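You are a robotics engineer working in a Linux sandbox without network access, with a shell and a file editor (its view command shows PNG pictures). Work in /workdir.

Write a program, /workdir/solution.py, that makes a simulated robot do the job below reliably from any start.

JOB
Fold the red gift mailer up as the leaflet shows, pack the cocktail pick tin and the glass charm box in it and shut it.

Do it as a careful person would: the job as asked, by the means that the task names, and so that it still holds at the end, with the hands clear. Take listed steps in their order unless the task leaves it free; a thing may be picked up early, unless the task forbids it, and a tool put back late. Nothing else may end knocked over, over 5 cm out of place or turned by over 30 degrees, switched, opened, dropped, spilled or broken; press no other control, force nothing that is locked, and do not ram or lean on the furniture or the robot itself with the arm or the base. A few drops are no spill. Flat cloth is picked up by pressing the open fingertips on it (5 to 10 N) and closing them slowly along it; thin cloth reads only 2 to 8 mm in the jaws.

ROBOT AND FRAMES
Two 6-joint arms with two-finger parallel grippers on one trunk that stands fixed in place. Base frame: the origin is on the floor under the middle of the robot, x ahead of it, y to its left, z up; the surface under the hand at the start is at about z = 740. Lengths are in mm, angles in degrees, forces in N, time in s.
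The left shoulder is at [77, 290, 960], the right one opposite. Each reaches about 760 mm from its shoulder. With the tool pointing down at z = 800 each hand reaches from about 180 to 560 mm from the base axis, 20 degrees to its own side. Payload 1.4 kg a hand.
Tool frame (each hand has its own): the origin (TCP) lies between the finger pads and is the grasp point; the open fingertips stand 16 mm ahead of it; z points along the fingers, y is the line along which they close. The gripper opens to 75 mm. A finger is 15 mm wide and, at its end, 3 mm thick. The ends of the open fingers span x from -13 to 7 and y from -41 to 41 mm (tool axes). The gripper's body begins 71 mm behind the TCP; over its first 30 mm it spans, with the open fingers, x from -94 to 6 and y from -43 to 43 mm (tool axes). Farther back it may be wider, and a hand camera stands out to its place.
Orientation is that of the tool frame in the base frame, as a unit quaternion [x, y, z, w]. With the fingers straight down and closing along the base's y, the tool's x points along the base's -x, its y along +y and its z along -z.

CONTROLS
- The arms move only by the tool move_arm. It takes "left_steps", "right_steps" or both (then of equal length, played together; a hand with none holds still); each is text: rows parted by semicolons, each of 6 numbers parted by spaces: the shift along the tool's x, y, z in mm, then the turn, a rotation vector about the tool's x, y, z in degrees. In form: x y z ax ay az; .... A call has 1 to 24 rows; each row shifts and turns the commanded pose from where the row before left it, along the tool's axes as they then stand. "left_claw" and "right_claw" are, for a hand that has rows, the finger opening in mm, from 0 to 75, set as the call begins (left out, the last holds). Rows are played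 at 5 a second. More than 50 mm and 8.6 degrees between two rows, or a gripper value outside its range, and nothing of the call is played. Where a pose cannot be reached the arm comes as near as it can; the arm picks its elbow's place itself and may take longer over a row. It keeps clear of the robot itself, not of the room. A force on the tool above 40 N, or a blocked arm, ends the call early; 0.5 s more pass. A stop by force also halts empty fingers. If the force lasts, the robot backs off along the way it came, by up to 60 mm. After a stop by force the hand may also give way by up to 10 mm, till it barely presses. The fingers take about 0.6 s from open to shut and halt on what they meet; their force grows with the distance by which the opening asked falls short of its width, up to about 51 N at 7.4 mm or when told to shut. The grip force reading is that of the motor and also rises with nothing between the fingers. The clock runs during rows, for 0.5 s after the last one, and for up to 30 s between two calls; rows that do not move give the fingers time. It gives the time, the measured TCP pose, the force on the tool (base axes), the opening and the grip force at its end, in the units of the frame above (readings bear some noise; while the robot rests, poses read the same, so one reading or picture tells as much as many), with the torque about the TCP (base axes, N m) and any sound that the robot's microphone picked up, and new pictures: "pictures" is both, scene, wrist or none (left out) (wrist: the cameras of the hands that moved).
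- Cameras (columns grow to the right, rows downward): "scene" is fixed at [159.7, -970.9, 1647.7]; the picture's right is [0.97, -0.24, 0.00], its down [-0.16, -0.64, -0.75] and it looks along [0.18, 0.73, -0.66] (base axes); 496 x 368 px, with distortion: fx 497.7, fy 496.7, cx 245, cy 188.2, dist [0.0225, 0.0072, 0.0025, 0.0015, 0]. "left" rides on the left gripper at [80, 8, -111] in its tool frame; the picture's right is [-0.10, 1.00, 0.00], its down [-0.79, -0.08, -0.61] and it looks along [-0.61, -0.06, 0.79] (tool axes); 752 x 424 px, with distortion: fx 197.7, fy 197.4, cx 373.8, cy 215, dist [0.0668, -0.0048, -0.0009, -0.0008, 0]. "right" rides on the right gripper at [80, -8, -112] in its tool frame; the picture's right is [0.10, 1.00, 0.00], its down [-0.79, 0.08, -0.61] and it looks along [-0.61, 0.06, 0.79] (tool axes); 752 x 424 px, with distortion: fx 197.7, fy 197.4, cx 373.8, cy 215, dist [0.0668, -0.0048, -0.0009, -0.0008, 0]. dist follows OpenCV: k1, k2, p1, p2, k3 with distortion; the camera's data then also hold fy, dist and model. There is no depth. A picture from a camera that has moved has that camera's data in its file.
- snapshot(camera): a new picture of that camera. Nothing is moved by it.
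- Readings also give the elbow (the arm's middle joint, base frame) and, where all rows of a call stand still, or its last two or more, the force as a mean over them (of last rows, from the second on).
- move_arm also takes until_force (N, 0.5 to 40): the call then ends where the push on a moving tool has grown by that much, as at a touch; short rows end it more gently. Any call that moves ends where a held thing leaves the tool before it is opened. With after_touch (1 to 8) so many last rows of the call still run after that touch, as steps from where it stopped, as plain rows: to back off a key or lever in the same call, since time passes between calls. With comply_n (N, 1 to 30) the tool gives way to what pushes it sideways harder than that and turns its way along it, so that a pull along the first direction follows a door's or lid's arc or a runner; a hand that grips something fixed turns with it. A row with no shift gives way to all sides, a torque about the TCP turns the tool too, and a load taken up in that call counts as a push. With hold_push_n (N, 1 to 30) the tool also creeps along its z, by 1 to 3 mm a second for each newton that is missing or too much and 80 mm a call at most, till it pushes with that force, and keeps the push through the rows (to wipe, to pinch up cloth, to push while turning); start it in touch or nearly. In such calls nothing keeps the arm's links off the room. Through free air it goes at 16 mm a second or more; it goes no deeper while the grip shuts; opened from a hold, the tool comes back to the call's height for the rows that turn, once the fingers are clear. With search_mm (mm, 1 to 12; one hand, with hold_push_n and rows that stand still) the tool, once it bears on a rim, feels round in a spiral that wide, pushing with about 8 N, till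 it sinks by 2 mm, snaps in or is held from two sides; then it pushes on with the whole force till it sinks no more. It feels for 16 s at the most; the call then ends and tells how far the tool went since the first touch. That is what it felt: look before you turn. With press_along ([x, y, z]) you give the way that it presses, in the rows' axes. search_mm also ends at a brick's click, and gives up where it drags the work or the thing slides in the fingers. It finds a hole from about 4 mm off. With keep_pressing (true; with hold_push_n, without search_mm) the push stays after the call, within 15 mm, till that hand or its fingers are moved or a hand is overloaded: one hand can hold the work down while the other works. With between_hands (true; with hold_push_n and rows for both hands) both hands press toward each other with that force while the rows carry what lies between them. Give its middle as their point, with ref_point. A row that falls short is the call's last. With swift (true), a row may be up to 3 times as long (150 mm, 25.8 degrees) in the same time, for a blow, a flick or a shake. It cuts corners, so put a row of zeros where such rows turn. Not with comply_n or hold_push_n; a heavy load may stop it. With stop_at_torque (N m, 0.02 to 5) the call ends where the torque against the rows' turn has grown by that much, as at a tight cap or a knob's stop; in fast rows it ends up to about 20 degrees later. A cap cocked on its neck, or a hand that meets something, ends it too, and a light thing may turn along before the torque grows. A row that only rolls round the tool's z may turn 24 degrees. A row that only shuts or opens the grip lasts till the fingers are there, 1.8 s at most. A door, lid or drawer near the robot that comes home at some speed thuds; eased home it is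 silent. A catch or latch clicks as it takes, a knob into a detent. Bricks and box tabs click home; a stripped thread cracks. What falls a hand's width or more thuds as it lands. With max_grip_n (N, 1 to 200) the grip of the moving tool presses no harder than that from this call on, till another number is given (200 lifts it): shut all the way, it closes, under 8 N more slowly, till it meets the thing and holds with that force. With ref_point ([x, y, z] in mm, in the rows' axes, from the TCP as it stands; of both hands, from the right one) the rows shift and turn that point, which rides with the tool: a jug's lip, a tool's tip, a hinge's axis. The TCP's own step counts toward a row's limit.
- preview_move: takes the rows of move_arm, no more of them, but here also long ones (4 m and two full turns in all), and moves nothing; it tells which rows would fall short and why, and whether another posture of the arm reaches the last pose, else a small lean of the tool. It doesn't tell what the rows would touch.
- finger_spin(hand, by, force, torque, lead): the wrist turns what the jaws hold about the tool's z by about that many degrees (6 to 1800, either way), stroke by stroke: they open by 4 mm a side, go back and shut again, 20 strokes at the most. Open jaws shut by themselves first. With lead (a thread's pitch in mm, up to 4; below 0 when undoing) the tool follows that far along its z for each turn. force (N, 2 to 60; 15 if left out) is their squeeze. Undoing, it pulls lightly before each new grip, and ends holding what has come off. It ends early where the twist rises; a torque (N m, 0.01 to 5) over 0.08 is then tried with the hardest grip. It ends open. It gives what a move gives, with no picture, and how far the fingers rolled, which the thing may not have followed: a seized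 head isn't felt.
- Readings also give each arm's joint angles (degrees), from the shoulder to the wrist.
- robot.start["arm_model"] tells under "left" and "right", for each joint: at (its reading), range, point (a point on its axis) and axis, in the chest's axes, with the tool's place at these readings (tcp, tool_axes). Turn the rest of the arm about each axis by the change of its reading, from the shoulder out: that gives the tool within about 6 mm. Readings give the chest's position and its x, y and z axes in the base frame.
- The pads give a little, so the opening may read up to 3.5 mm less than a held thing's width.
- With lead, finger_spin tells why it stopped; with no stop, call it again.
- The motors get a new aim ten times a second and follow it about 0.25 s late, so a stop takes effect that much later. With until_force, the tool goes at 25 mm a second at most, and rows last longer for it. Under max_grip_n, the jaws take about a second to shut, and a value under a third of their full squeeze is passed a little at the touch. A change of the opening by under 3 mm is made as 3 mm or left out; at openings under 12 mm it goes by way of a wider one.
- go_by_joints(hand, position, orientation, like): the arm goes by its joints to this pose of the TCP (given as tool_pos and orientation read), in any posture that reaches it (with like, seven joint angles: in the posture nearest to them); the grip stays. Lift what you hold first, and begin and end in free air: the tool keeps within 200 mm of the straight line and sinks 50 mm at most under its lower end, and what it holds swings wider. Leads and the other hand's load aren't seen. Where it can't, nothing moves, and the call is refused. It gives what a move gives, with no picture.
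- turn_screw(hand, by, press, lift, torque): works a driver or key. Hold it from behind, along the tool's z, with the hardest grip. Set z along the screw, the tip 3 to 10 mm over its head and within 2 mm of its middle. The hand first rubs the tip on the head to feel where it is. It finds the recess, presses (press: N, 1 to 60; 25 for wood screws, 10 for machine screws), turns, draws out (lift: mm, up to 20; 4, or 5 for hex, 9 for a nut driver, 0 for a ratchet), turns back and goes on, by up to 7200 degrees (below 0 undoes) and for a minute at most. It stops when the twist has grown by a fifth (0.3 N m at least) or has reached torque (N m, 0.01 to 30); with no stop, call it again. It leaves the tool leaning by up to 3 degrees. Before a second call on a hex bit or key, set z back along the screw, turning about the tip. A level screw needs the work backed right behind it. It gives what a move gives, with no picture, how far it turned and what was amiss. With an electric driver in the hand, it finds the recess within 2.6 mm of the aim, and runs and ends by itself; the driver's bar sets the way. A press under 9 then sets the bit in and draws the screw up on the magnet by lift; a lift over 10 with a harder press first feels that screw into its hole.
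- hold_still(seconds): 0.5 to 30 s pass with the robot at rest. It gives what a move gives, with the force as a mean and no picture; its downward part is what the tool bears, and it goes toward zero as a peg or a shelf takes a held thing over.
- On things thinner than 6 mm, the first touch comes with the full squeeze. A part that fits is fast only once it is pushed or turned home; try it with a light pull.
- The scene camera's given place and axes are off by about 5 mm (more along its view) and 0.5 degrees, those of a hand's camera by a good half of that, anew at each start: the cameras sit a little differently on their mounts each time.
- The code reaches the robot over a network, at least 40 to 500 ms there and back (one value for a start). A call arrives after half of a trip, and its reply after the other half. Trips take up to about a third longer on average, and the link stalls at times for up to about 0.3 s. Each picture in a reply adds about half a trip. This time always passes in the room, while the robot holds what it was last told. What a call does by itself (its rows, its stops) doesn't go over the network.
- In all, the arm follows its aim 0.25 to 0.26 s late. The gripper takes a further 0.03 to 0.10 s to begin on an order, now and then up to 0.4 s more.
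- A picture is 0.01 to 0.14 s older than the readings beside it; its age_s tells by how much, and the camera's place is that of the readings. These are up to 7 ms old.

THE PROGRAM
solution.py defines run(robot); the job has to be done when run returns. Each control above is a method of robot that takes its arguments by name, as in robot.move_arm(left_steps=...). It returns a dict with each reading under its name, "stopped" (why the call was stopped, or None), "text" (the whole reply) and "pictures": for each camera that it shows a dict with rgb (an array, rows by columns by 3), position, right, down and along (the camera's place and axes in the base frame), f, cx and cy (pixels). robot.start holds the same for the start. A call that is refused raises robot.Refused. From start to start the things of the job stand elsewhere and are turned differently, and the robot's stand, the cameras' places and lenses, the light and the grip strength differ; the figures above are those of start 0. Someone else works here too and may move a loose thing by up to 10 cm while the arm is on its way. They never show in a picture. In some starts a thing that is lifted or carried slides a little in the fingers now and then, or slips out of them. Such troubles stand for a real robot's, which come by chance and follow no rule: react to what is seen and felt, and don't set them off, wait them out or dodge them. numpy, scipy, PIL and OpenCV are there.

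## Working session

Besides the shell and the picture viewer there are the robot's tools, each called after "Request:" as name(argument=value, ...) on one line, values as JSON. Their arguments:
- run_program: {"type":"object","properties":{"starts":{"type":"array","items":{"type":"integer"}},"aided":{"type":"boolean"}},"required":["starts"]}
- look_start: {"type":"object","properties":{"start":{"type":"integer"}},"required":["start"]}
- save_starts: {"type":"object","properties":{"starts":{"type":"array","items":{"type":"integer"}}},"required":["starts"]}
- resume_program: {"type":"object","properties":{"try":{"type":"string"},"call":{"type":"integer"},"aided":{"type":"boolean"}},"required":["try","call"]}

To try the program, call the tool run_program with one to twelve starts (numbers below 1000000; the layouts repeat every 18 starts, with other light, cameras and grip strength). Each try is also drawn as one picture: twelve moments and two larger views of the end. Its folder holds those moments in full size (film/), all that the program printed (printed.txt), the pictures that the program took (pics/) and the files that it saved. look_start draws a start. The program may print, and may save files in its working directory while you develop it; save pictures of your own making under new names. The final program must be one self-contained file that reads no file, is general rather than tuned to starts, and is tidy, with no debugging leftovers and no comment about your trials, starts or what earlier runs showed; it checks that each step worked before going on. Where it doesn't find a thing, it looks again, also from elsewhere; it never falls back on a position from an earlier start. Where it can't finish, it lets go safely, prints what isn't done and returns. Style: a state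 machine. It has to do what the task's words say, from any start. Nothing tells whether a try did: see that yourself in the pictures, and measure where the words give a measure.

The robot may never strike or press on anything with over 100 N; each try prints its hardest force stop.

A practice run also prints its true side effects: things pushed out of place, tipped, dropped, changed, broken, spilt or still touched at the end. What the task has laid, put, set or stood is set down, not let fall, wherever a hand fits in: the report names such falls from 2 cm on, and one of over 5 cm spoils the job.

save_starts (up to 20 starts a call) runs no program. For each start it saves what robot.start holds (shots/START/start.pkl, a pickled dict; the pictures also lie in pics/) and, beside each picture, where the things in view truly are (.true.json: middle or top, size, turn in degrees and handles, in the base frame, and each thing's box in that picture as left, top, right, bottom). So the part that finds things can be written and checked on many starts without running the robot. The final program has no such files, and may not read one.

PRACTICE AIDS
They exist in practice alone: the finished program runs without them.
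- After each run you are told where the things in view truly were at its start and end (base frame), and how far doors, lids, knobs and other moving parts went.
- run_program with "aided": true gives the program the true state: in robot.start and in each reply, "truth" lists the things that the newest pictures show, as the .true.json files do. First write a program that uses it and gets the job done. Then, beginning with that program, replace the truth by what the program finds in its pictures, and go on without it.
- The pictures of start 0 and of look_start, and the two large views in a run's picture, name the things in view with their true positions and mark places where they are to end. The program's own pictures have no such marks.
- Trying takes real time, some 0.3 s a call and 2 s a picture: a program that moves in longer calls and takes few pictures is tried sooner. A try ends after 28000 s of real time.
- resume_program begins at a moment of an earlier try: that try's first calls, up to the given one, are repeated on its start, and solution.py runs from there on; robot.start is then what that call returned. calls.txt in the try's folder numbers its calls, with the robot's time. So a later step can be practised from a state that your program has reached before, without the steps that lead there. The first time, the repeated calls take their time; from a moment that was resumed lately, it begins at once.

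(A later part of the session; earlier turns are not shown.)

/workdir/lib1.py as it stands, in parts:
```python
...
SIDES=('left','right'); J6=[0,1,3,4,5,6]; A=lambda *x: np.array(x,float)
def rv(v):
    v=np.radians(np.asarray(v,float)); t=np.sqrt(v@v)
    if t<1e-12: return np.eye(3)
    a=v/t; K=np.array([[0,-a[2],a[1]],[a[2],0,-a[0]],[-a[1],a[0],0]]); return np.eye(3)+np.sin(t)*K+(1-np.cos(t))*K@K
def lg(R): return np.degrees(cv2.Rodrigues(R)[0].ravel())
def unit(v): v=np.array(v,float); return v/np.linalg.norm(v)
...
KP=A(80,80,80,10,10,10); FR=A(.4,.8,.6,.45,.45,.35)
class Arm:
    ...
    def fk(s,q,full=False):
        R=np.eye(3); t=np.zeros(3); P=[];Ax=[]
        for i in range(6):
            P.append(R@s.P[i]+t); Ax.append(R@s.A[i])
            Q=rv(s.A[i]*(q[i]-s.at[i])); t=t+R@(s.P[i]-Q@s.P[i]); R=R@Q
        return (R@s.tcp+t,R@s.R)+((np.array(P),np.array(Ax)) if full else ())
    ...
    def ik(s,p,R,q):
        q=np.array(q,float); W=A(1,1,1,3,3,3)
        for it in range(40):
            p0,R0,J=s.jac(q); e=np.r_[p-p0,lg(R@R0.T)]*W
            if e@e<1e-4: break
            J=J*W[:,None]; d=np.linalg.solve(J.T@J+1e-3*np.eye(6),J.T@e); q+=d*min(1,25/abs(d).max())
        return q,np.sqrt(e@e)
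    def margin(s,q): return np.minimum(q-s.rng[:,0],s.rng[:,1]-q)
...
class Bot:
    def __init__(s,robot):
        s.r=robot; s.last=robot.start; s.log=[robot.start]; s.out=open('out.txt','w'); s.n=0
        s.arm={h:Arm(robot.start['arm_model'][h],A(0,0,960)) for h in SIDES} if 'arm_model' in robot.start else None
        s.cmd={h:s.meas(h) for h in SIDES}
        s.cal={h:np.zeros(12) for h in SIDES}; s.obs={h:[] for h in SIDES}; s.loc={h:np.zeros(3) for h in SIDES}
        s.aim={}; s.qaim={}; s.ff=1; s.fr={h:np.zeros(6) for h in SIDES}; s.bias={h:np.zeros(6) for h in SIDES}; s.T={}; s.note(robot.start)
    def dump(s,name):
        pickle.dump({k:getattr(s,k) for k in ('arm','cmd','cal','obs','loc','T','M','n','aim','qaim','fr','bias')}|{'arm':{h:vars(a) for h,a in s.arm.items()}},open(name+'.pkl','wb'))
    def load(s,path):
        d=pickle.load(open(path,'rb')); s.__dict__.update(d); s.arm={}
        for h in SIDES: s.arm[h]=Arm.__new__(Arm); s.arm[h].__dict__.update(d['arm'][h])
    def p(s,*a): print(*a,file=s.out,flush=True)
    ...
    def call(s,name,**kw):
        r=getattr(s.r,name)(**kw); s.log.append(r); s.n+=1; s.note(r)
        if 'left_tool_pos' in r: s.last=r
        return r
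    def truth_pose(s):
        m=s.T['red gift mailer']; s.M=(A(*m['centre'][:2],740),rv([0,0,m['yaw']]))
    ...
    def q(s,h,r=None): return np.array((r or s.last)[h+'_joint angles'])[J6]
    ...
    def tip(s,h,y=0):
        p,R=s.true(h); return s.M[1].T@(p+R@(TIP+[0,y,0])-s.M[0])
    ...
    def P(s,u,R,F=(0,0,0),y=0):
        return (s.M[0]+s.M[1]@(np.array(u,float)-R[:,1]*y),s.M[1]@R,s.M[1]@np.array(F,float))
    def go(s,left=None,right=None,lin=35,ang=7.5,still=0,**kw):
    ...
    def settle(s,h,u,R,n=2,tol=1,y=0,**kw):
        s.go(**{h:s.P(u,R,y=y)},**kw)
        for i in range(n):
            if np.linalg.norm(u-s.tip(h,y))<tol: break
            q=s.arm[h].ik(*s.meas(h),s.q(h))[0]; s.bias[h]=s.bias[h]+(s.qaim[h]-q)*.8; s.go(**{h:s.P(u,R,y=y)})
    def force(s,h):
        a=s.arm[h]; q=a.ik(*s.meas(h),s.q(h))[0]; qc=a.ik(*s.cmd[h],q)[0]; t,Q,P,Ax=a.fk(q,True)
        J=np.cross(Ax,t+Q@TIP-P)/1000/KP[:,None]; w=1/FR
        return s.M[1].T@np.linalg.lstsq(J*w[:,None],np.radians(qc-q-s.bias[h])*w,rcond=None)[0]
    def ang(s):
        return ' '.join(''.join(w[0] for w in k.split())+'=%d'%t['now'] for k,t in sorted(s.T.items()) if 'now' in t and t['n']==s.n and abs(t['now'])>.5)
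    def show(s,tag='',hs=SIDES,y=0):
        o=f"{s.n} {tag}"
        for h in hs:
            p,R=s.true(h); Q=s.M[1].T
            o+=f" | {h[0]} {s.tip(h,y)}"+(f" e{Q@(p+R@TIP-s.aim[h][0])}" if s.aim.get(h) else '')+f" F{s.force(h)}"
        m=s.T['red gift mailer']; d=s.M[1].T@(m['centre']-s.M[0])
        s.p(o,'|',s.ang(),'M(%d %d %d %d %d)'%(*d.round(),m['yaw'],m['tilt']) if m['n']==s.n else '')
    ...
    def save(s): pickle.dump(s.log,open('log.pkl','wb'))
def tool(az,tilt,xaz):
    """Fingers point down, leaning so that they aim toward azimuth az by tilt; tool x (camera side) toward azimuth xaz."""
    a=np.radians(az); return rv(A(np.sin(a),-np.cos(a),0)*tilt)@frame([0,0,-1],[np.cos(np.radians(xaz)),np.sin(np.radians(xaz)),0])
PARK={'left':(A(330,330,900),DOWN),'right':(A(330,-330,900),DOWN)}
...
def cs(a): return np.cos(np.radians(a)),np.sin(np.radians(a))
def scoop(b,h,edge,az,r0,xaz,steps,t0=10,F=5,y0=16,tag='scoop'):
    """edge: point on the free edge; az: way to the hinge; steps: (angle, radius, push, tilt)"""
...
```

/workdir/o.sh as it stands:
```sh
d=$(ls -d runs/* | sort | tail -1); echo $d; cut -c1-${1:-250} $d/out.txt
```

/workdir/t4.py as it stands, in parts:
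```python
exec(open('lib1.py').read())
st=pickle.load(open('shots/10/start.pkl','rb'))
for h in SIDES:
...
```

```bash
cd /workdir && sh o.sh
```

```text
runs/016_start10
13 hold | l [-26.5  -5.    3.7] e[-6.5 -5.   0.7] F[  1.4  -0.1 -18.7] | r [152.   84.9  41.5] e[-0.  -0.1  1.5] F[-0.7 -0.6 -0.4] |  M(0 0 1 -83 0)
18 push 85 10 5 z0=0.0 | r [141.3  80.3   0.9] e[ 0.3 -4.6  1. ] F[-5.8  0.8 -4.8] |  M(0 0 1 -83 0)
19   a5 | r [141.3  80.5   1.8] e[ 0.2 -4.4 -2.6] F[-5.2  0.7 -0.4] |  M(0 0 1 -83 0)
20   a12 | r [142.   80.9   5.4] e[ 1.8 -4.  -5.5] F[-5.   0.5  1.3] | rbe=3 M(0 0 1 -83 0)
21   a16 | r [142.6  81.2   5.7] e[ 3.7 -3.7 -8.4] F[-4.7  0.9  1.2] | rbe=3 M(0 0 1 -83 0)
22   a20 | r [142.6  81.    7.8] e[ 5.2 -3.8 -9.6] F[-3.9  0.7  1.6] | rbe=6 M(0 0 1 -83 0)
23   a24 | r [142.7  81.1   9.5] e[  7.9  -3.8 -10.8] F[-4.1  1.1  1.4] | rbe=8 M(0 0 1 -83 0)
24   a28 | r [134.2  81.2  13.9] e[ 2.5 -3.8 -8.1] F[-2.1  0.7  0.2] |  M(0 0 1 -83 0)
25   rel | r [139.9  87.8  58.6] e[-1.4  2.7 -1.4] F[0.2 0.1 0.5] |  M(0 0 1 -83 0)
30 push -85 6 5 z0=1.0 | r [140.2 -83.6   1.8] e[-0.8  1.5  0.7] F[-5.4 -0.1 -4.7] |  M(0 0 1 -83 0)
31   a8 | r [140.2 -83.    8.4] e[0.5 2.  0.2] F[-5.1  0.4  0.3] | rfe=6 M(0 0 1 -83 0)
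32   a16 | r [139.5 -82.9  13.8] e[ 1.2  2.1 -1.5] F[-4.8  0.2  1.9] | rfe=12 M(0 0 1 -83 0)
33   a24 | r [138.  -83.   19.7] e[ 2.2  2.  -2.4] F[-4.7  0.1  2.1] | rfe=19 M(0 0 1 -83 0)
34   a32 | r [135.4 -83.   26. ] e[ 3.   2.  -2.5] F[-4.8  0.1  1.2] | rfe=26 M(0 0 1 -83 0)
35   a40 | r [132.6 -83.3  31.3] e[ 4.3  1.7 -3. ] F[-4.6  0.   0.8] | rfe=33 M(0 0 1 -83 0)
36   a50 | r [126.6 -83.5  39.3] e[ 4.6  1.5 -1.3] F[-4.1  0.  -0.7] | rfe=44 M(0 0 1 -83 0)
37   rel | r [140.5 -78.6  64.8] e[0.3 6.5 3.5] F[-0.5 -0.3  0.3] | rfe=17 M(0 0 1 -83 0)
```

```bash
cd /workdir && cat > e11.py <<'EOF'
def run(robot):
    b=Bot(robot); b.load('/workdir/runs/004_start10/s0.pkl')
    RL=tool(0,15,180); v=85
    b.go(left=b.P([-20,10,20],RL),right=b.P([152,v,40],tool(180,10,-90)),left_claw=75,right_claw=30,pictures='both')
    b.go(left=b.P([-20,10,3],RL,[0,0,-14]),lin=10,still=1); b.show('hold')
    y=scoop(b,'right',(141,v),180,51,-90,[(a,51,5,5) for a in (8,16,24,32,40,50,58)],t0=5)
    R=tool(180,55,-90)
    b.go(right=[b.P([150,v,55],tool(180,5,-90),y=y),b.P([165,v+12,30],R,y=y)],lin=20); b.show('rel',['right'],y)
    RH=tool(80,30,180)
    b.go(left=[b.P([-20,10,20],RL),b.P([30,-40,20],RH)],left_claw=0)
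    b.go(left=b.P([30,-40,3],RH,[0,2,-14]),lin=10,still=1); b.show('hold')
    b.settle('right',[152,v+14,6],R,y=y,n=1)
    for u,z in ((120,4),(102,4),(98,12),(92,20),(80,22),(70,24)):
        b.go(right=b.P([u,v+14,z],R,[0,0,0],y=y),lin=8); b.show('in',['right'],y)
    b.go(right=b.P([70,v+14,24],R,[0,0,.5],y=y),pictures='both')
    b.dump('s1');b.save()
EOF
cat lib1.py e11.py > solution.py
```

```text
(no output)
```

Request:
resume_program(try="runs/004_start10", call=11, aided=true)

```text
start 10: the program ran to its end; ended at 60 s after 20 calls; force stops 0; side effects: gift box is still touched; gift box right back ear is still touched; picture: runs/017_start10/film.png
truly, at the start (base frame, mm): red gift mailer middle [364.0, 6.0, 741.0], turned -83.0 degrees; cocktail pick tin middle [413.0, 258.0, 749.0], turned -40.0 degrees; red gift mailer inside top [368.0, 6.0, 743.0], turned -83.0 degrees; glass charm box middle [423.0, -311.0, 750.0], turned -116.0 degrees; red gift mailer left wall top middle [344.0, 165.0, 741.0], turned to 0.0 degrees (shut 90.0, open 0.0); red gift mailer left inner wall middle [340.0, 199.0, 741.0], turned to 0.0 degrees (shut 90.0, open 0.0); red gift mailer right front ear middle [293.0, -119.0, 741.0], turned to -0.0 degrees (shut 90.0, open 0.0); red gift mailer left outer wall middle [349.0, 130.0, 741.0], turned to -0.0 degrees (shut 90.0, open 0.0); red gift mailer right outer wall middle [380.0, -118.0, 741.0], turned to -0.0 degrees (shut 90.0, open 0.0); red gift mailer right wall top middle [384.0, -153.0, 741.0], turned to 0.0 degrees (shut 90.0, open 0.0); red gift mailer right inner wall middle [389.0, -187.0, 741.0], turned to 0.0 degrees (shut 90.0, open 0.0); red gift mailer left back ear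 middle [436.0, 131.0, 741.0], turned to 0.0 degrees (shut 90.0, open 0.0); red gift mailer left front ear middle [264.0, 109.0, 741.0], turned to -0.0 degrees (shut 90.0, open 0.0); red gift mailer front wall middle [277.0, -5.0, 741.0], turned to 0.0 degrees (shut 90.0, open 0.0); red gift mailer right back ear middle [465.0, -97.0, 741.0], turned to 0.0 degrees (shut 90.0, open 0.0); red gift mailer left lid wing middle [525.0, 132.0, 741.0], turned to 0.0 degrees (shut 90.0, open 0.0)
truly, at the end (base frame, mm): red gift mailer middle [363.0, 11.0, 742.0], turned -79.0 degrees; cocktail pick tin middle [413.0, 258.0, 749.0], turned -40.0 degrees; red gift mailer inside top [367.0, 12.0, 744.0], turned -79.0 degrees; glass charm box middle [423.0, -311.0, 750.0], turned -116.0 degrees; red gift mailer right back ear middle [469.0, -79.0, 760.0], turned to 39.1 degrees (shut 90.0, open 0.0); red gift mailer front wall middle [277.0, -6.0, 741.0], turned to 0.5 degrees (shut 90.0, open 0.0); red gift mailer right lid wing middle [555.0, -57.0, 748.0], turned to 0.0 degrees (shut 90.0, open 0.0); red gift mailer right front ear middle [301.0, -118.0, 742.0], turned to 0.0 degrees (shut 90.0, open 0.0); red gift mailer back wall middle [450.0, 29.0, 744.0], turned to 2.3 degrees (shut 90.0, open 0.0); red gift mailer right outer wall middle [388.0, -111.0, 742.0], turned to 0.0 degrees (shut 90.0, open 0.0); red gift mailer right wall top middle [395.0, -145.0, 742.0], turned to 0.0 degrees (shut 90.0, open 0.0); red gift mailer lid middle [534.0, 46.0, 748.0], turned to -0.3 degrees (shut 90.0, open 0.0); red gift mailer right inner wall middle [402.0, -179.0, 742.0], turned to 0.0 degrees (shut 90.0, open 0.0); red gift mailer left front ear middle [255.0, 107.0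, 742.0], turned to 0.0 degrees (shut 90.0, open 0.0); red gift mailer left outer wall middle [338.0, 134.0, 742.0], turned to 0.1 degrees (shut 90.0, open 0.0); red gift mailer tuck flap middle [615.0, 62.0, 752.0], turned to 0.0 degrees (shut 90.0, open 0.0)
truly, parts that move: red gift mailer left wall top turns from 90 (shut) to 0 (open) degrees: 0 at the start, 0 to 0 on the way, 0 at the end; red gift mailer left inner wall turns from 90 (shut) to 0 (open) degrees: 0 at the start, 0 to 0 on the way, -0 at the end; red gift mailer right front ear turns from 90 (shut) to 0 (open) degrees: -0 at the start, -0 to -0 on the way, 0 at the end; red gift mailer left outer wall turns from 90 (shut) to 0 (open) degrees: -0 at the start, -0 to 0.1 on the way, 0.1 at the end; red gift mailer right outer wall turns from 90 (shut) to 0 (open) degrees: -0 at the start, -0 to -0 on the way, 0 at the end; red gift mailer right wall top turns from 90 (shut) to 0 (open) degrees: 0 at the start, 0 to 0 on the way, 0 at the end; red gift mailer right inner wall turns from 90 (shut) to 0 (open) degrees: 0 at the start, 0 to 0 on the way, 0 at the end; red gift mailer left back ear turns from 90 (shut) to 0 (open) degrees: 0 at the start, 0 to 0 on the way, 0 at the end
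```

```bash
cd /workdir && sh o.sh; d=$(ls -d runs/* | tail -1); ls $d/pics | grep png | tail -2; tail -1 $d/calls.txt | cut -c1-100
```

```text
runs/017_start10
13 hold | l [-26.7   5.5   3.5] e[-6.7 -4.5  0.5] F[  1.3  -0.1 -18.3] | r [151.6  85.8  41.2] e[-0.4  0.8  1.2] F[-0.6 -0.7 -0.2] |  M(0 0 1 -83 0)
18 scoop push | r [141.3  81.8   1. ] e[ 0.3 -3.1  1.3] F[-4.9  0.5 -4.3] |  M(0 0 1 -83 0)
19 scoop lift | r [132.8  82.   31.2] e[ 15.4  -3.  -12.7] F[-4.5  0.1  0.3] | rbe=34 M(0 0 1 -83 0)
20 rel | r [167.8  99.3  29.3] e[ 2.7  2.3 -0.7] F[-0.  -0.2  0.6] | rbe=11 M(0 0 1 -83 0)
22 hold | l [ 25.6 -45.8   4.9] e[-4.4 -5.8  1.9] F[  0.9   4.6 -16.5] | r [159.4  99.8  42.3] e[ 3.5  2.8 -0.8] F[-0.3 -0.2  0.5] | rbe=11 M(0 -3 1 -83 0)
25 in | r [120.7  98.5   2. ] e[ 0.7 -0.4 -2. ] F[-1.7  0.7 -0.5] | rbe=18 M(0 -3 1 -83 0)
26 in | r [104.8  98.8   2.1] e[ 2.9 -0.  -1.8] F[-2.7  1.  -1.2] | rbe=27 M(0 -3 1 -83 0)
27 in | r [101.9  97.7   6.5] e[ 3.8 -1.3 -5.5] F[-2.4  0.5 -0.7] | bw=1 rbe=31 M(0 -3 1 -83 0)
28 in | r [99.5 99.   9. ] e[  7.2   0.1 -11.2] F[-2.9  0.4 -0.1] | bw=1 rbe=36 M(0 -2 2 -82 0)
29 in | r [ 92.8 102.6   8.3] e[ 12.2   3.7 -14.2] F[-4.   0.2  0.2] | bw=2 rbe=37 M(-2 -1 2 -81 0)
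30 in | r [ 85.1 105.9   8.6] e[ 14.4   6.8 -16. ] F[-4.3 -0.3  0.6] | bw=2 rbe=39 M(-5 0 2 -79 0)
041_right.png
041_scene.png
31 59.8 s move_arm
```

```bash
cd /workdir && cat >> lib1.py <<'EOF'
class W:
    """Waypoint: fingertip u, tool R, set force F, finger offset y, constrained direction n."""
    def __init__(s,u,R,F=(0,0,0),y=0,n=None): s.u=np.array(u,float); s.R=R; s.F=np.array(F,float); s.y=y; s.n=None if n is None else unit(n)
def stiff(b,h):
    t,Q,P,Ax=b.arm[h].fk(b.q(h),True); J=np.cross(Ax,t+Q@TIP-P)@b.M[1]/1000
    return np.linalg.inv(J.T@(J/KP[:,None]))/1000
def track(b,left=None,right=None,cap=8,gain=.8,keep=False,tag=None,lin=12,hold=None,**kw):
    ways={h:(w if isinstance(w,list) else [w]) for h,w in (('left',left),('right',right)) if w is not None}
    if not hasattr(b,'Fi'): b.Fi={h:np.zeros(3) for h in SIDES}
    for h in ways:
        if not keep and h!=hold: b.Fi[h]=np.zeros(3)
    for i in range(max(len(w) for w in ways.values())):
        cur={h:w[min(i,len(w)-1)] for h,w in ways.items()}; a={}
        for h,w in cur.items():
            u=w.u
            if w.n is not None: u=u+w.n*((b.tip(h,w.y)-u)@w.n if getattr(w,'float',False) else 0); b.Fi[h]-=w.n*(b.Fi[h]@w.n)
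            a[h]=b.P(u,w.R,w.F+b.Fi[h],w.y)
        b.go(**a,lin=lin,**kw)
        for h,w in cur.items():
            e=w.u-b.tip(h,w.y); Pn=np.eye(3) if w.n is None else np.eye(3)-np.outer(w.n,w.n)
            F=b.Fi[h]+gain*Pn@stiff(b,h)@Pn@e; b.Fi[h]=F*min(1,cap/(np.linalg.norm(F)+1e-9))
        if tag is not None: b.p(b.n,tag,*[f'{h[0]} {b.tip(h,w.y)} e{b.tip(h,w.y)-w.u} Fi{b.Fi[h]}' for h,w in cur.items()],b.ang(),b.mp())
def _mp(s):
    m=s.T['red gift mailer']; d=s.M[1].T@(m['centre']-s.M[0]); y0=np.degrees(np.arctan2(s.M[1][1,0],s.M[1][0,0]))
    return 'M(%d %d %d y%d t%d)'%(*d.round(),round(m['yaw']-y0),m['tilt']) if m['n']==s.n else ''
Bot.mp=_mp
EOF
cat > e13.py <<'EOF'
def run(robot):
    b=Bot(robot); b.load('/workdir/runs/017_start10/s1.pkl')
    b.call('snapshot',camera='right'); b.truth_pose()
    R=tool(180,55,-90); y=16*np.sign(R[0,1]); b.show('s',y=y)
    H=W(b.tip('left'),tool(80,30,180),[0,2,-14],n=[0,0,1])
    track(b,H,[W([u,100,z],R,y=y) for u,z in ((100,10),(100,15),(100,20),(98,25),(90,26),(80,26),(72,26))],tag='in',hold='left')
    way=[]
    for a in (40,50,60,70,80,90):
        c,s=cs(a); way.append(W([72,56.5+48*c+3*s,1+48*s-3*c],tool(180+(a-30)*.3,55,-90),y=y))
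    track(b,H,way,tag='up',keep=True,cap=12)
    b.go(right=b.P(way[-1].u,way[-1].R,b.Fi['right'],y),pictures='both')
    b.dump('s1');b.save()
EOF
cat lib1.py e13.py > solution.py
```

```text
(no output)
```

Request:
resume_program(try="runs/017_start10", call=31, aided=true)

```text
start 10: the program ran to its end; ended at 72 s after 15 calls; force stops 0; side effects: gift box is still touched; gift box right back ear is still touched; picture: runs/018_start10/film.png
truly, at the start (base frame, mm): red gift mailer middle [364.0, 6.0, 741.0], turned -83.0 degrees; cocktail pick tin middle [413.0, 258.0, 749.0], turned -40.0 degrees; red gift mailer inside top [368.0, 6.0, 743.0], turned -83.0 degrees; glass charm box middle [423.0, -311.0, 750.0], turned -116.0 degrees; red gift mailer left wall top middle [344.0, 165.0, 741.0], turned to 0.0 degrees (shut 90.0, open 0.0); red gift mailer left inner wall middle [340.0, 199.0, 741.0], turned to 0.0 degrees (shut 90.0, open 0.0); red gift mailer right front ear middle [293.0, -119.0, 741.0], turned to -0.0 degrees (shut 90.0, open 0.0); red gift mailer left outer wall middle [349.0, 130.0, 741.0], turned to -0.0 degrees (shut 90.0, open 0.0); red gift mailer right outer wall middle [380.0, -118.0, 741.0], turned to -0.0 degrees (shut 90.0, open 0.0); red gift mailer right wall top middle [384.0, -153.0, 741.0], turned to 0.0 degrees (shut 90.0, open 0.0); red gift mailer right inner wall middle [389.0, -187.0, 741.0], turned to 0.0 degrees (shut 90.0, open 0.0); red gift mailer left back ear middle [436.0, 131.0, 741.0], turned to 0.0 degrees (shut 90.0, open 0.0); red gift mailer left front ear middle [264.0, 109.0, 741.0], turned to -0.0 degrees (shut 90.0, open 0.0); red gift mailer front wall middle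 [277.0, -5.0, 741.0], turned to 0.0 degrees (shut 90.0, open 0.0); red gift mailer right back ear middle [465.0, -97.0, 741.0], turned to 0.0 degrees (shut 90.0, open 0.0); red gift mailer left lid wing middle [525.0, 132.0, 741.0], turned to 0.0 degrees (shut 90.0, open 0.0)
truly, at the end (base frame, mm): red gift mailer middle [359.0, 22.0, 741.0], turned -72.0 degrees; cocktail pick tin middle [413.0, 258.0, 749.0], turned -40.0 degrees; red gift mailer inside top [363.0, 23.0, 743.0], turned -72.0 degrees; glass charm box middle [423.0, -311.0, 750.0], turned -116.0 degrees; red gift mailer front wall middle [276.0, -5.0, 742.0], turned to 0.8 degrees (shut 90.0, open 0.0); red gift mailer right back ear middle [469.0, -36.0, 767.0], turned to 92.4 degrees (shut 90.0, open 0.0); red gift mailer right outer wall middle [398.0, -97.0, 742.0], turned to 0.4 degrees (shut 90.0, open 0.0); red gift mailer right front ear middle [312.0, -114.0, 742.0], turned to 0.1 degrees (shut 90.0, open 0.0); red gift mailer right wall top middle [408.0, -130.0, 742.0], turned to 0.0 degrees (shut 90.0, open 0.0); red gift mailer back wall middle [443.0, 49.0, 741.0], turned to -0.0 degrees (shut 90.0, open 0.0); red gift mailer right lid wing middle [558.0, -25.0, 742.0], turned to -0.0 degrees (shut 90.0, open 0.0); red gift mailer right inner wall middle [419.0, -163.0, 742.0], turned to 0.0 degrees (shut 90.0, open 0.0); red gift mailer left front ear middle [242.0, 105.0, 742.0], turned to 0.1 degrees (shut 90.0, open 0.0); red gift mailer left outer wall middle [321.0, 141.0, 742.0], turned to 0.5 degrees (shut 90.0, open 0.0); red gift mailer lid middle [525.0, 75.0, 742.0], turned to 0.2 degrees (shut 90.0, open 0.0); red gift mailer left wall top middle [310.0, 174.0, 742.0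], turned to 0.0 degrees (shut 90.0, open 0.0)
truly, parts that move: red gift mailer left wall top turns from 90 (shut) to 0 (open) degrees: 0 at the start, 0 to 0 on the way, 0 at the end; red gift mailer left inner wall turns from 90 (shut) to 0 (open) degrees: 0 at the start, 0 to 0 on the way, -0 at the end; red gift mailer right front ear turns from 90 (shut) to 0 (open) degrees: -0 at the start, -0 to 0.1 on the way, 0.1 at the end; red gift mailer left outer wall turns from 90 (shut) to 0 (open) degrees: -0 at the start, -0 to 1.1 on the way, 0.5 at the end; red gift mailer right outer wall turns from 90 (shut) to 0 (open) degrees: -0 at the start, -0 to 1.1 on the way, 0.4 at the end; red gift mailer right wall top turns from 90 (shut) to 0 (open) degrees: 0 at the start, 0 to 0 on the way, 0 at the end; red gift mailer right inner wall turns from 90 (shut) to 0 (open) degrees: 0 at the start, 0 to 0 on the way, 0 at the end; red gift mailer left back ear turns from 90 (shut) to 0 (open) degrees: 0 at the start, 0 to 0 on the way, 0 at the end
```

```bash
cd /workdir && sh o.sh; d=$(ls -d runs/* | tail -1); ls $d/pics | grep png | tail -3; tail -1 $d/calls.txt | cut -c1-100
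```

```text
runs/018_start10
32 s | l [ 24.9 -57.   -3.3] e[-6.5 -1.2  1.7] F[  1.2   3.6 -17. ] | r [ 97.1 100.   10.2] e[ 14.6   6.1 -14.4] F[-4.3 -0.1  0.9] | bw=2 rbe=39 M(0 0 2 -79 0)
33 in l [ 25.6 -42.8   5. ] e[-0.1  0.4  0.3] Fi[ 0.  -0.1  0. ] r [102.7  99.9   5.4] e[ 2.7 -0.1 -4.6] Fi[-0.3 -0.1  0.6] bw=2 fw=1 rbe=32 M(0 0 2 y0 t0)
34 in l [ 25.6 -42.8   5.1] e[-0.2  0.4  0.4] Fi[ 0.  -0.2  0. ] r [102.8 102.   10.4] e[ 2.8  2.  -4.6] Fi[-0.4 -0.5  1.3] bw=2 fw=1 rbe=36 M(0 0 2 y0 t1)
35 in l [ 25.8 -43.2   5.5] e[ 0.1 -0.   0.8] Fi[ 0.  -0.2  0. ] r [102.3 100.5  14.4] e[ 2.3  0.5 -5.6] Fi[-0.5 -0.7  2.2] bw=3 fw=1 rbe=36 M(0 0 3 y0 t2)
36 in l [ 25.8 -43.1   5.8] e[0.1 0.1 1.1] Fi[-0.  -0.2  0. ] r [99.9 99.1 19.7] e[ 1.9 -0.9 -5.3] Fi[-0.5 -0.7  3. ] bw=4 fw=3 low=0 rbe=36 row=0 M(-1 0 5 y1 t3)
37 in l [ 25.3 -42.2   6.3] e[-0.4  1.   1.5] Fi[ 0.  -0.5  0. ] r [ 97.  100.5  22.7] e[ 7.   0.5 -3.3] Fi[-2.1 -0.5  2.9] bw=4 fw=4 low=0 rbe=37 row=0 M(-1 0 6 y1 t4)
38 in l [ 20.2 -42.8   6.2] e[-5.5  0.4  1.5] Fi[ 0.6 -0.5  0. ] r [ 80.6 104.8  24.1] e[ 0.6  4.8 -1.9] Fi[-1.7 -1.4  3.5] bw=4 fw=4 low=1 rbe=37 row=1 M(-9 -1 6 y5 t5)
39 in l [ 20.2 -42.4   6.1] e[-5.6  0.8  1.4] Fi[ 1.2 -0.6  0. ] r [ 79.1 104.4  25.7] e[ 7.1  4.4 -0.3] Fi[-3.3 -1.7  3.1] bw=4 fw=5 low=1 rbe=40 row=1 M(-10 -1 7 y6 t5)
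40 up l [ 20.1 -42.5   5.1] e[-5.7  0.7  0.4] Fi[ 1.7 -0.7  0. ] r [64.7 98.8 42.5] e[-7.3  3.6 13. ] Fi[-2.2 -2.3  1.7] fw=0 rbe=96 M(-12 -2 1 y7 t0)
41 up l [ 20.4 -42.6   5.1] e[-5.4  0.6  0.4] Fi[ 2.3 -0.7  0. ] r [60.8 83.1 53. ] e[-11.2  -6.5  17.2] Fi[-0.9 -1.1 -0.5] fw=0 rbe=101 M(-12 -2 1 y7 t0)
42 up l [ 20.4 -42.7   5.1] e[-5.3  0.5  0.4] Fi[ 2.8 -0.7  0. ] r [68.4 80.2 44.4] e[-3.6 -2.9  3.3] Fi[-0.3 -0.6 -0.8] fw=0 rbe=95 M(-12 -2 1 y7 t0)
43 up l [ 20.8 -43.    4.8] e[-4.9  0.2  0.1] Fi[ 3.3 -0.7  0. ] r [72.4 74.7 43.7] e[ 0.4 -1.  -1.3] Fi[-0.3 -0.4 -0.6] fw=0 rbe=90 M(-12 -2 1 y7 t0)
44 up l [ 21.5 -43.7   5. ] e[-4.2 -0.5  0.3] Fi[ 3.8 -0.5  0. ] r [73.1 67.5 47.4] e[ 1.1 -0.3 -0.4] Fi[-0.6 -0.3 -0.7] fw=0 rbe=90 M(-12 -2 1 y7 t0)
  LIMIT right [18.1 82.5 28.8 85.5 37.9 -4.3] 0.0
45 up l [ 21.5 -43.6   4.9] e[-4.2 -0.4  0.2] Fi[ 4.2 -0.4  0. ] r [72.7 59.3 49. ] e[ 0.7 -0.2 -0. ] Fi[-0.8 -0.3 -0.7] fw=0 rbe=91 M(-12 -2 1 y7 t0)
  LIMIT right [18.1 82.5 28.8 85.4 37.8 -4.3] 0.0
044_right.png
060_right.png
060_scene.png
46 72.2 s move_arm
```

```bash
cd /workdir && cat > e14.py <<'EOF'
def run(robot):
    b=Bot(robot); b.load('/workdir/runs/004_start10/s0.pkl')
    RL=tool(0,15,180); u=60
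    b.go(left=b.P([-60,0,20],RL),right=b.P([u,-130,40],tool(90,5,0)),left_claw=75,right_claw=30,pictures='both')
    b.go(left=b.P([-60,0,3],RL,[0,0,-18]),lin=10,still=1); b.show('hold')
    H=W(b.tip('left'),RL,[0,0,-18],n=[0,0,1])
    y=scoop(b,'right',(u,-119.5),90,63,0,[(3,63,5,5)],t0=5)
    R=tool(90,5,0); hv=b.tip('right',y)[1]+63
    def wp(a,r=63,F=6,n=True,R=R):
        c,s=cs(a); e=A(0,-c,s); return W(A(u,hv,1)+r*e,R,-F*e,y,e if n else None)
    for a in (6,10,14,18,22,26,30,35,40,45,50,45,40,35,30,25,20):
        track(b,H,wp(a),keep=a!=6,hold='left'); t=b.tip('right',y); an=np.degrees(np.arctan2(t[2]-1,hv-t[1])); c,s=cs(an); F=b.force('right')
        b.p(a,t,'an %.0f ft %.1f fr %.1f'%(an,F@A(0,s,c),F@A(0,c,-s)),b.ang(),b.mp())
    b.dump('s1');b.save()
EOF
cat lib1.py e14.py > solution.py
```

```text
(no output)
```

Request:
resume_program(try="runs/004_start10", call=11, aided=true)

```text
start 10: the program ran to its end; ended at 55 s after 25 calls; force stops 0; side effects: gift box is still touched; picture: runs/019_start10/film.png
truly, at the start (base frame, mm): red gift mailer middle [364.0, 6.0, 741.0], turned -83.0 degrees; cocktail pick tin middle [413.0, 258.0, 749.0], turned -40.0 degrees; red gift mailer inside top [368.0, 6.0, 743.0], turned -83.0 degrees; glass charm box middle [423.0, -311.0, 750.0], turned -116.0 degrees; red gift mailer left wall top middle [344.0, 165.0, 741.0], turned to 0.0 degrees (shut 90.0, open 0.0); red gift mailer left inner wall middle [340.0, 199.0, 741.0], turned to 0.0 degrees (shut 90.0, open 0.0); red gift mailer right front ear middle [293.0, -119.0, 741.0], turned to -0.0 degrees (shut 90.0, open 0.0); red gift mailer left outer wall middle [349.0, 130.0, 741.0], turned to -0.0 degrees (shut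 90.0, open 0.0); red gift mailer right outer wall middle [380.0, -118.0, 741.0], turned to -0.0 degrees (shut 90.0, open 0.0); red gift mailer right wall top middle [384.0, -153.0, 741.0], turned to 0.0 degrees (shut 90.0, open 0.0); red gift mailer right inner wall middle [389.0, -187.0, 741.0], turned to 0.0 degrees (shut 90.0, open 0.0); red gift mailer left back ear middle [436.0, 131.0, 741.0], turned to 0.0 degrees (shut 90.0, open 0.0); red gift mailer left front ear middle [264.0, 109.0, 741.0], turned to -0.0 degrees (shut 90.0, open 0.0); red gift mailer front wall middle [277.0, -5.0, 741.0], turned to 0.0 degrees (shut 90.0, open 0.0); red gift mailer right back ear middle [465.0, -97.0, 741.0], turned to 0.0 degrees (shut 90.0, open 0.0); red gift mailer left lid wing middle [525.0, 132.0, 741.0], turned to 0.0 degrees (shut 90.0, open 0.0)
truly, at the end (base frame, mm): red gift mailer middle [364.0, 6.0, 741.0], turned -83.0 degrees; cocktail pick tin middle [413.0, 258.0, 749.0], turned -40.0 degrees; red gift mailer inside top [368.0, 7.0, 743.0], turned -83.0 degrees; glass charm box middle [423.0, -311.0, 750.0], turned -116.0 degrees; red gift mailer left outer wall middle [349.0, 130.0, 741.0], turned to 0.0 degrees (shut 90.0, open 0.0); red gift mailer right front ear middle [293.0, -119.0, 742.0], turned to -0.0 degrees (shut 90.0, open 0.0); red gift mailer front wall middle [277.0, -5.0, 741.0], turned to 0.0 degrees (shut 90.0, open 0.0); red gift mailer left wall top middle [344.0, 165.0, 742.0], turned to -0.0 degrees (shut 90.0, open 0.0); red gift mailer left front ear middle [264.0, 109.0, 741.0], turned to 0.0 degrees (shut 90.0, open 0.0); red gift mailer left back ear middle [436.0, 131.0, 741.0], turned to 0.0 degrees (shut 90.0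, open 0.0); red gift mailer back wall middle [452.0, 17.0, 742.0], turned to -0.0 degrees (shut 90.0, open 0.0); red gift mailer right outer wall middle [380.0, -118.0, 742.0], turned to -0.0 degrees (shut 90.0, open 0.0); red gift mailer left inner wall middle [340.0, 199.0, 742.0], turned to -0.0 degrees (shut 90.0, open 0.0); red gift mailer right wall top middle [384.0, -153.0, 742.0], turned to -0.0 degrees (shut 90.0, open 0.0); red gift mailer right inner wall middle [389.0, -187.0, 742.0], turned to 0.0 degrees (shut 90.0, open 0.0); red gift mailer left lid wing middle [525.0, 132.0, 741.0], turned to 0.0 degrees (shut 90.0, open 0.0)
truly, parts that move: red gift mailer left wall top turns from 90 (shut) to 0 (open) degrees: 0 at the start, 0 to 0 on the way, -0 at the end; red gift mailer left inner wall turns from 90 (shut) to 0 (open) degrees: 0 at the start, 0 to 0 on the way, -0 at the end; red gift mailer right front ear turns from 90 (shut) to 0 (open) degrees: -0 at the start, -0 to -0 on the way, -0 at the end; red gift mailer left outer wall turns from 90 (shut) to 0 (open) degrees: -0 at the start, -0 to -0 on the way, 0 at the end; red gift mailer right outer wall turns from 90 (shut) to 0 (open) degrees: -0 at the start, -0 to -0 on the way, -0 at the end; red gift mailer right wall top turns from 90 (shut) to 0 (open) degrees: 0 at the start, 0 to 0 on the way, -0 at the end; red gift mailer right inner wall turns from 90 (shut) to 0 (open) degrees: 0 at the start, 0 to 0 on the way, 0 at the end; red gift mailer left back ear turns from 90 (shut) to 0 (open) degrees: 0 at the start, 0 to 0 on the way, 0 at the end
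```

```bash
cd /workdir && sh o.sh; d=$(ls -d runs/* | tail -1); tail -1 $d/calls.txt | cut -c1-100
```

```text
runs/019_start10
13 hold | l [-67.1  -5.3   3. ] e[-7.1 -5.3 -0. ] F[  1.4  -0.2 -22.7] | r [  59.3 -131.9   38.5] e[-0.7 -1.9 -1.5] F[0.  0.8 0.3] |  M(0 0 1 -83 0)
   >> ['right hand out of reach, approached as far as the arm can: row 3 (row 3: the arm would meet the other arm; short by 6.0 mm and 1.0 degrees)']
18 scoop push | r [  60.8 -122.2    4.9] F[ 0.1  0.2 -1.2] |  M(0 0 1 -83 0)
   >> ['right hand out of reach, approached as far as the arm can: row 1 (row 1: the arm would meet the other arm; short by 19.0 mm and 3.0 degrees)']
19 scoop lift | r [  60.7 -122.2    5. ] F[ 0.1  0.2 -1.2] |  M(0 0 1 -83 0)
   >> ['right hand out of reach, approached as far as the arm can: row 1 (row 1: the arm would meet the other arm; short by 16.0 mm and 2.0 degrees)']
6 [  60.7 -122.2    5. ] an 4 ft -1.1 fr 0.3  M(0 0 1 y0 t0)
   >> ['right hand out of reach, approached as far as the arm can: row 1 (row 1: the arm would meet the other arm; short by 10.0 mm and 1.0 degrees)']
10 [  57.4 -115.5    8.5] an 8 ft -1.1 fr 0.4  M(0 0 1 y0 t0)
   >> ['left hand out of reach, approached as far as the arm can: row 1 (row 1: the arm would meet the other arm; short by 3.0 mm and 1.0 degrees)', 'right hand out of reach, approached as far as the arm can: row 1 (row 1: the arm would meet the othe
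14 [  57.4 -115.5    8.4] an 7 ft -1.1 fr 0.4  M(0 0 1 y0 t0)
   >> ['left hand out of reach, approached as far as the arm can: row 1 (row 1: the arm would meet the other arm; short by 9.0 mm and 2.0 degrees)', 'right hand out of reach, approached as far as the arm can: row 1 (row 1: the arm would meet the othe
18 [  57.4 -115.5    8.4] an 7 ft -1.1 fr 0.4  M(0 0 1 y0 t0)
   >> ['left hand out of reach, approached as far as the arm can: row 1 (row 1: the arm would meet the other arm; short by 10.0 mm and 2.0 degrees)', 'right hand out of reach, approached as far as the arm can: row 1 (row 1: the arm would meet the oth
22 [  57.4 -115.4    8.4] an 7 ft -1.1 fr 0.4  M(0 0 1 y0 t0)
   >> ['left hand out of reach, approached as far as the arm can: row 1 (row 1: the arm would meet the other arm; short by 9.0 mm and 2.0 degrees)', 'right hand out of reach, approached as far as the arm can: row 1 (row 1: the arm would meet the othe
26 [  57.4 -115.4    8.4] an 7 ft -1.1 fr 0.4  M(0 0 1 y0 t0)
   >> ['left hand out of reach, approached as far as the arm can: row 1 (row 1: the arm would meet the other arm; short by 9.0 mm and 2.0 degrees)', 'right hand out of reach, approached as far as the arm can: row 1 (row 1: the arm would meet the othe
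30 [  57.4 -115.4    8.4] an 7 ft -1.1 fr 0.4  M(0 0 1 y0 t0)
   >> ['left hand out of reach, approached as far as the arm can: row 1 (row 1: the arm would meet the other arm; short by 9.0 mm and 2.0 degrees)', 'right hand out of reach, approached as far as the arm can: row 1 (row 1: the arm would meet the othe
35 [  57.4 -115.3    8.4] an 7 ft -1.1 fr 0.4  M(0 0 1 y0 t0)
   >> ['left hand out of reach, approached as far as the arm can: row 1 (row 1: the arm would meet the other arm; short by 8.0 mm and 2.0 degrees)', 'right hand out of reach, approached as far as the arm can: row 1 (row 1: the arm would meet the othe
40 [  57.4 -115.3    8.4] an 7 ft -1.1 fr 0.4  M(0 0 1 y0 t0)
   >> ['left hand out of reach, approached as far as the arm can: row 1 (row 1: the arm would meet the other arm; short by 9.0 mm and 2.0 degrees)', 'right hand out of reach, approached as far as the arm can: row 1 (row 1: the arm would meet the othe
45 [  57.4 -115.3    8.4] an 7 ft -1.1 fr 0.4  M(0 0 1 y0 t0)
   >> ['left hand out of reach, approached as far as the arm can: row 1 (row 1: the arm would meet the other arm; short by 8.0 mm and 2.0 degrees)', 'right hand out of reach, approached as far as the arm can: row 1 (row 1: the arm would meet the othe
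50 [  57.4 -115.2    8.4] an 7 ft -1.1 fr 0.4  M(0 0 1 y0 t0)
   >> ['left hand out of reach, approached as far as the arm can: row 1 (row 1: the arm would meet the other arm; short by 8.0 mm and 2.0 degrees)', 'right hand out of reach, approached as far as the arm can: row 1 (row 1: the arm would meet the othe
45 [  57.3 -115.2    8.4] an 7 ft -1.1 fr 0.4  M(0 0 1 y0 t0)
   >> ['left hand out of reach, approached as far as the arm can: row 1 (row 1: the arm would meet the other arm; short by 9.0 mm and 2.0 degrees)', 'right hand out of reach, approached as far as the arm can: row 1 (row 1: the arm would meet the othe
40 [  57.3 -115.2    8.4] an 7 ft -1.1 fr 0.4  M(0 0 1 y0 t0)
   >> ['left hand out of reach, approached as far as the arm can: row 1 (row 1: the arm would meet the other arm; short by 8.0 mm and 2.0 degrees)', 'right hand out of reach, approached as far as the arm can: row 1 (row 1: the arm would meet the othe
35 [  57.3 -115.2    8.4] an 7 ft -1.1 fr 0.4  M(0 0 1 y0 t0)
   >> ['left hand out of reach, approached as far as the arm can: row 1 (row 1: the arm would meet the other arm; short by 8.0 mm and 2.0 degrees)', 'right hand out of reach, approached as far as the arm can: row 1 (row 1: the arm would meet the othe
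30 [  57.3 -115.2    8.4] an 7 ft -1.1 fr 0.4  M(0 0 1 y0 t0)
   >> ['left hand out of reach, approached as far as the arm can: row 1 (row 1: the arm would meet the other arm; short by 8.0 mm and 2.0 degrees)', 'right hand out of reach, approached as far as the arm can: row 1 (row 1: the arm would meet the othe
25 [  57.3 -115.1    8.4] an 7 ft -1.1 fr 0.4  M(0 0 1 y0 t0)
   >> ['left hand out of reach, approached as far as the arm can: row 1 (row 1: the arm would meet the other arm; short by 9.0 mm and 2.0 degrees)', 'right hand out of reach, approached as far as the arm can: row 1 (row 1: the arm would meet the othe
20 [  57.3 -115.1    8.4] an 7 ft -1.1 fr 0.4  M(0 0 1 y0 t0)
36 54.9 s move_arm
```

```bash
cd /workdir && cat > e15.py <<'EOF'
def run(robot):
    b=Bot(robot); b.load('/workdir/runs/004_start10/s0.pkl'); rng=np.random.default_rng(0); D=[]; t0=time.time()
    M=rv([0,0,-90])
    def rand(h,p):
        a=b.arm[h]
        for k in range(200):
            R=M@tool(rng.uniform(0,360),rng.uniform(0,50),rng.uniform(-157,20) if h=='right' else rng.uniform(160,337))
            qs=[a.ik(x,R,b.q(h)) for x in p]
            if all(e<.1 and a.margin(q).min()>5 for q,e in qs): return R
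    def rows(h,poses):
        p,R=b.cmd[h]; o=[]
        for p1,R1 in poses: o.append(np.r_[R.T@(p1-p),lg(R.T@R1)]); p,R=p1,R1
        return ';'.join(' '.join('%.3f'%x for x in r) for r in o)
    for op in (0,75):
        b.go(**PARK,left_claw=op,right_claw=op,still=3)
        for i in range(450):
            if i%3<2:
                pl=A(rng.uniform(330,470),rng.uniform(-20,60),rng.uniform(770,850)); p1=pl+A(rng.uniform(-130,130),0,rng.uniform(-60,100)); p1[0]=np.clip(p1[0],300,520); p0=p1+A(0,-300,0)
                Rl=rand('left',[pl]); Rr=rand('right',[p0,p1])
                if Rl is None or Rr is None: continue
                kw=dict(left_steps=rows('left',[(pl,Rl)]*2),right_steps=rows('right',[(p0,Rr),(p1,Rr)])); d=dict(pl=pl,Rl=Rl)
            else:
                p0=A(400,rng.uniform(-220,60),rng.uniform(755,900)); p1=p0+A(-230,0,0); Rr=rand('right',[p0,p0+A(-160,0,0)])
                if Rr is None: continue
                kw=dict(right_steps=rows('right',[(p0,Rr),(p1,Rr)])); d={}
            try: t=robot.preview_move(**kw)['text']
            except robot.Refused as e: t='refused '+str(e)
            D.append(dict(d,p0=p0,p1=p1,Rr=Rr,op=op,text=t))
    pickle.dump(D,open('col.pkl','wb')); b.p(len(D),time.time()-t0)
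    for d in D[:6]: b.p(d['text'])
EOF
cat lib1.py e15.py > solution.py
```

```text
(no output)
```

Request:
resume_program(try="runs/004_start10", call=11, aided=true)

```text
start 10: the program ran to its end; ended at 132 s after 902 calls; force stops 0; side effects: none; picture: runs/020_start10/film.png
truly, at the start (base frame, mm): red gift mailer middle [364.0, 6.0, 741.0], turned -83.0 degrees; cocktail pick tin middle [413.0, 258.0, 749.0], turned -40.0 degrees; red gift mailer inside top [368.0, 6.0, 743.0], turned -83.0 degrees; glass charm box middle [423.0, -311.0, 750.0], turned -116.0 degrees; red gift mailer left wall top middle [344.0, 165.0, 741.0], turned to 0.0 degrees (shut 90.0, open 0.0); red gift mailer left inner wall middle [340.0, 199.0, 741.0], turned to 0.0 degrees (shut 90.0, open 0.0); red gift mailer right front ear middle [293.0, -119.0, 741.0], turned to -0.0 degrees (shut 90.0, open 0.0); red gift mailer left outer wall middle [349.0, 130.0, 741.0], turned to -0.0 degrees (shut 90.0, open 0.0); red gift mailer right outer wall middle [380.0, -118.0, 741.0], turned to -0.0 degrees (shut 90.0, open 0.0); red gift mailer right wall top middle [384.0, -153.0, 741.0], turned to 0.0 degrees (shut 90.0, open 0.0); red gift mailer right inner wall middle [389.0, -187.0, 741.0], turned to 0.0 degrees (shut 90.0, open 0.0); red gift mailer left back ear middle [436.0, 131.0, 741.0], turned to 0.0 degrees (shut 90.0, open 0.0); red gift mailer left front ear middle [264.0, 109.0, 741.0], turned to -0.0 degrees (shut 90.0, open 0.0); red gift mailer front wall middle [277.0, -5.0, 741.0], turned to 0.0 degrees (shut 90.0, open 0.0); red gift mailer right back ear middle [465.0, -97.0, 741.0], turned to 0.0 degrees (shut 90.0, open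 0.0); red gift mailer left lid wing middle [525.0, 132.0, 741.0], turned to 0.0 degrees (shut 90.0, open 0.0)
truly, at the end (base frame, mm): red gift mailer middle [364.0, 6.0, 741.0], turned -83.0 degrees; cocktail pick tin middle [413.0, 258.0, 749.0], turned -40.0 degrees; red gift mailer inside top [368.0, 6.0, 743.0], turned -83.0 degrees; glass charm box middle [423.0, -311.0, 750.0], turned -116.0 degrees; red gift mailer left inner wall middle [340.0, 199.0, 741.0], turned to 0.0 degrees (shut 90.0, open 0.0); red gift mailer right inner wall middle [389.0, -187.0, 741.0], turned to 0.0 degrees (shut 90.0, open 0.0); red gift mailer left wall top middle [344.0, 165.0, 741.0], turned to 0.0 degrees (shut 90.0, open 0.0); red gift mailer right wall top middle [384.0, -153.0, 741.0], turned to 0.0 degrees (shut 90.0, open 0.0); red gift mailer left outer wall middle [349.0, 130.0, 741.0], turned to -0.0 degrees (shut 90.0, open 0.0); red gift mailer right front ear middle [293.0, -119.0, 741.0], turned to -0.0 degrees (shut 90.0, open 0.0); red gift mailer right outer wall middle [380.0, -118.0, 741.0], turned to -0.0 degrees (shut 90.0, open 0.0); red gift mailer left back ear middle [436.0, 131.0, 741.0], turned to 0.0 degrees (shut 90.0, open 0.0); red gift mailer left front ear middle [264.0, 109.0, 741.0], turned to -0.0 degrees (shut 90.0, open 0.0); red gift mailer right back ear middle [465.0, -97.0, 741.0], turned to 0.0 degrees (shut 90.0, open 0.0); red gift mailer left lid wing middle [525.0, 132.0, 741.0], turned to 0.0 degrees (shut 90.0, open 0.0); red gift mailer front wall middle [277.0, -5.0, 741.0], turned to 0.0 degrees (shut 90.0, open 0.0)
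truly, parts that move: red gift mailer left wall top turns from 90 (shut) to 0 (open) degrees: 0 at the start, 0 to 0 on the way, 0 at the end; red gift mailer left inner wall turns from 90 (shut) to 0 (open) degrees: 0 at the start, 0 to 0 on the way, 0 at the end; red gift mailer right front ear turns from 90 (shut) to 0 (open) degrees: -0 at the start, -0 to -0 on the way, -0 at the end; red gift mailer left outer wall turns from 90 (shut) to 0 (open) degrees: -0 at the start, -0 to -0 on the way, -0 at the end; red gift mailer right outer wall turns from 90 (shut) to 0 (open) degrees: -0 at the start, -0 to -0 on the way, -0 at the end; red gift mailer right wall top turns from 90 (shut) to 0 (open) degrees: 0 at the start, 0 to 0 on the way, 0 at the end; red gift mailer right inner wall turns from 90 (shut) to 0 (open) degrees: 0 at the start, 0 to 0 on the way, 0 at the end; red gift mailer left back ear turns from 90 (shut) to 0 (open) degrees: 0 at the start, 0 to 0 on the way, 0 at the end
```

```bash
cd /workdir && sh o.sh 400
```

```text
runs/020_start10
900 157.47195601463318
every row is in reach
right hand would fall short: row 2 (row 2: the arm would meet the other arm; short by 95.0 mm and 0.0 degrees; another posture of the arm reaches the last pose)
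right hand would fall short: row 2 (row 2: the arm would meet the robot's body; short by 5.0 mm and 0.0 degrees; no clear posture reaches the last pose from here)
right hand would fall short: row 2 (row 2: the arm would meet the other arm; short by 90.0 mm and 0.0 degrees; another posture of the arm reaches the last pose)
right hand would fall short: row 2 (row 2: the arm would meet the other arm; short by 87.0 mm and 0.0 degrees; another posture of the arm reaches the last pose)
every row is in reach
```

```bash
cd /workdir && cat > col0.py <<'EOF'
exec(open('lib1.py').read())
import re,collections
D=pickle.load(open('runs/020_start10/col.pkl','rb')); st=pickle.load(open('shots/10/start.pkl','rb'))
arm={h:Arm(st['arm_model'][h],A(0,0,960)) for h in SIDES}
print(collections.Counter(re.sub(r'[\d.]+ (mm|deg)','',d['text'])[:110] for d in D).most_common(12))
def links(h,p,R):
    a=arm[h]; q,e=a.ik(p,R,a.at); p,R,P,Ax=a.fk(q,True); return dict(p=p,R=R,P=P,Ax=Ax)
S=[];B=[]
for d in D:
    t=d['text']; m=re.match(r"right hand would fall short: row 2 \(row 2: the arm would meet the (other arm|robot's body); short by ([\d.]+) mm and ([\d.]+) deg",t)
    free=t.startswith('every')
    if not(m or free) or (m and float(m[3])>0): continue
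    s=0 if free else float(m[2]); p=d['p1']+unit(d['p0']-d['p1'])*s
    if 'pl' in d and (free or m[1]=='other arm'): S.append(dict(l=links('left',d['pl'],d['Rl']),r=links('right',p,d['Rr']),op=d['op'],free=free,s=s))
    elif 'pl' not in d and (free or m[1]!='other arm'): B.append(dict(r=links('right',p,d['Rr']),op=d['op'],free=free,s=s))
print(len(S),sum(s['free'] for s in S),len(B),sum(s['free'] for s in B)); print(sorted(s['s'] for s in S)[::12])
pickle.dump((S,B),open('colS.pkl','wb'))
EOF
python3 col0.py
```

```text
[('right hand would fall short: row 2 (row 2: the arm would meet the other arm; short by  and rees; another postu', 489), ("right hand would fall short: row 2 (row 2: the arm would meet the robot's body; short by  and rees; no clear p", 226), ('every row is in reach', 174), ("right hand would fall short: row 2 (row 2: the arm would meet the robot's body; short by  and rees; another po", 3), ("right hand would fall short: row 1, 2 (row 1: the arm would meet the robot's body; short by  and rees; no clea", 3), ('right hand would fall short: row 2 (row 2: joint 6 at its end (1 is at the shoulder); short by  and rees; no c', 3), ('left hand would fall short: row 1, 2 (row 1: the arm would meet the other arm; short by  and rees; another pos', 2)]
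594 105 297 69
[0, 0, 0, 0, 0, 0, 0, 0, 0, 3.0, 10.0, 16.0, 23.0, 26.0, 31.0, 36.0, 44.0, 48.0, 54.0, 60.0, 65.0, 68.0, 72.0, 79.0, 83.0, 87.0, 90.0, 94.0, 98.0, 102.0, 108.0, 113.0, 122.0, 126.0, 130.0, 136.0, 140.0, 148.0, 154.0, 158.0, 161.0, 168.0, 179.0, 187.0, 191.0, 198.0, 208.0, 231.0, 252.0, 273.0]
```

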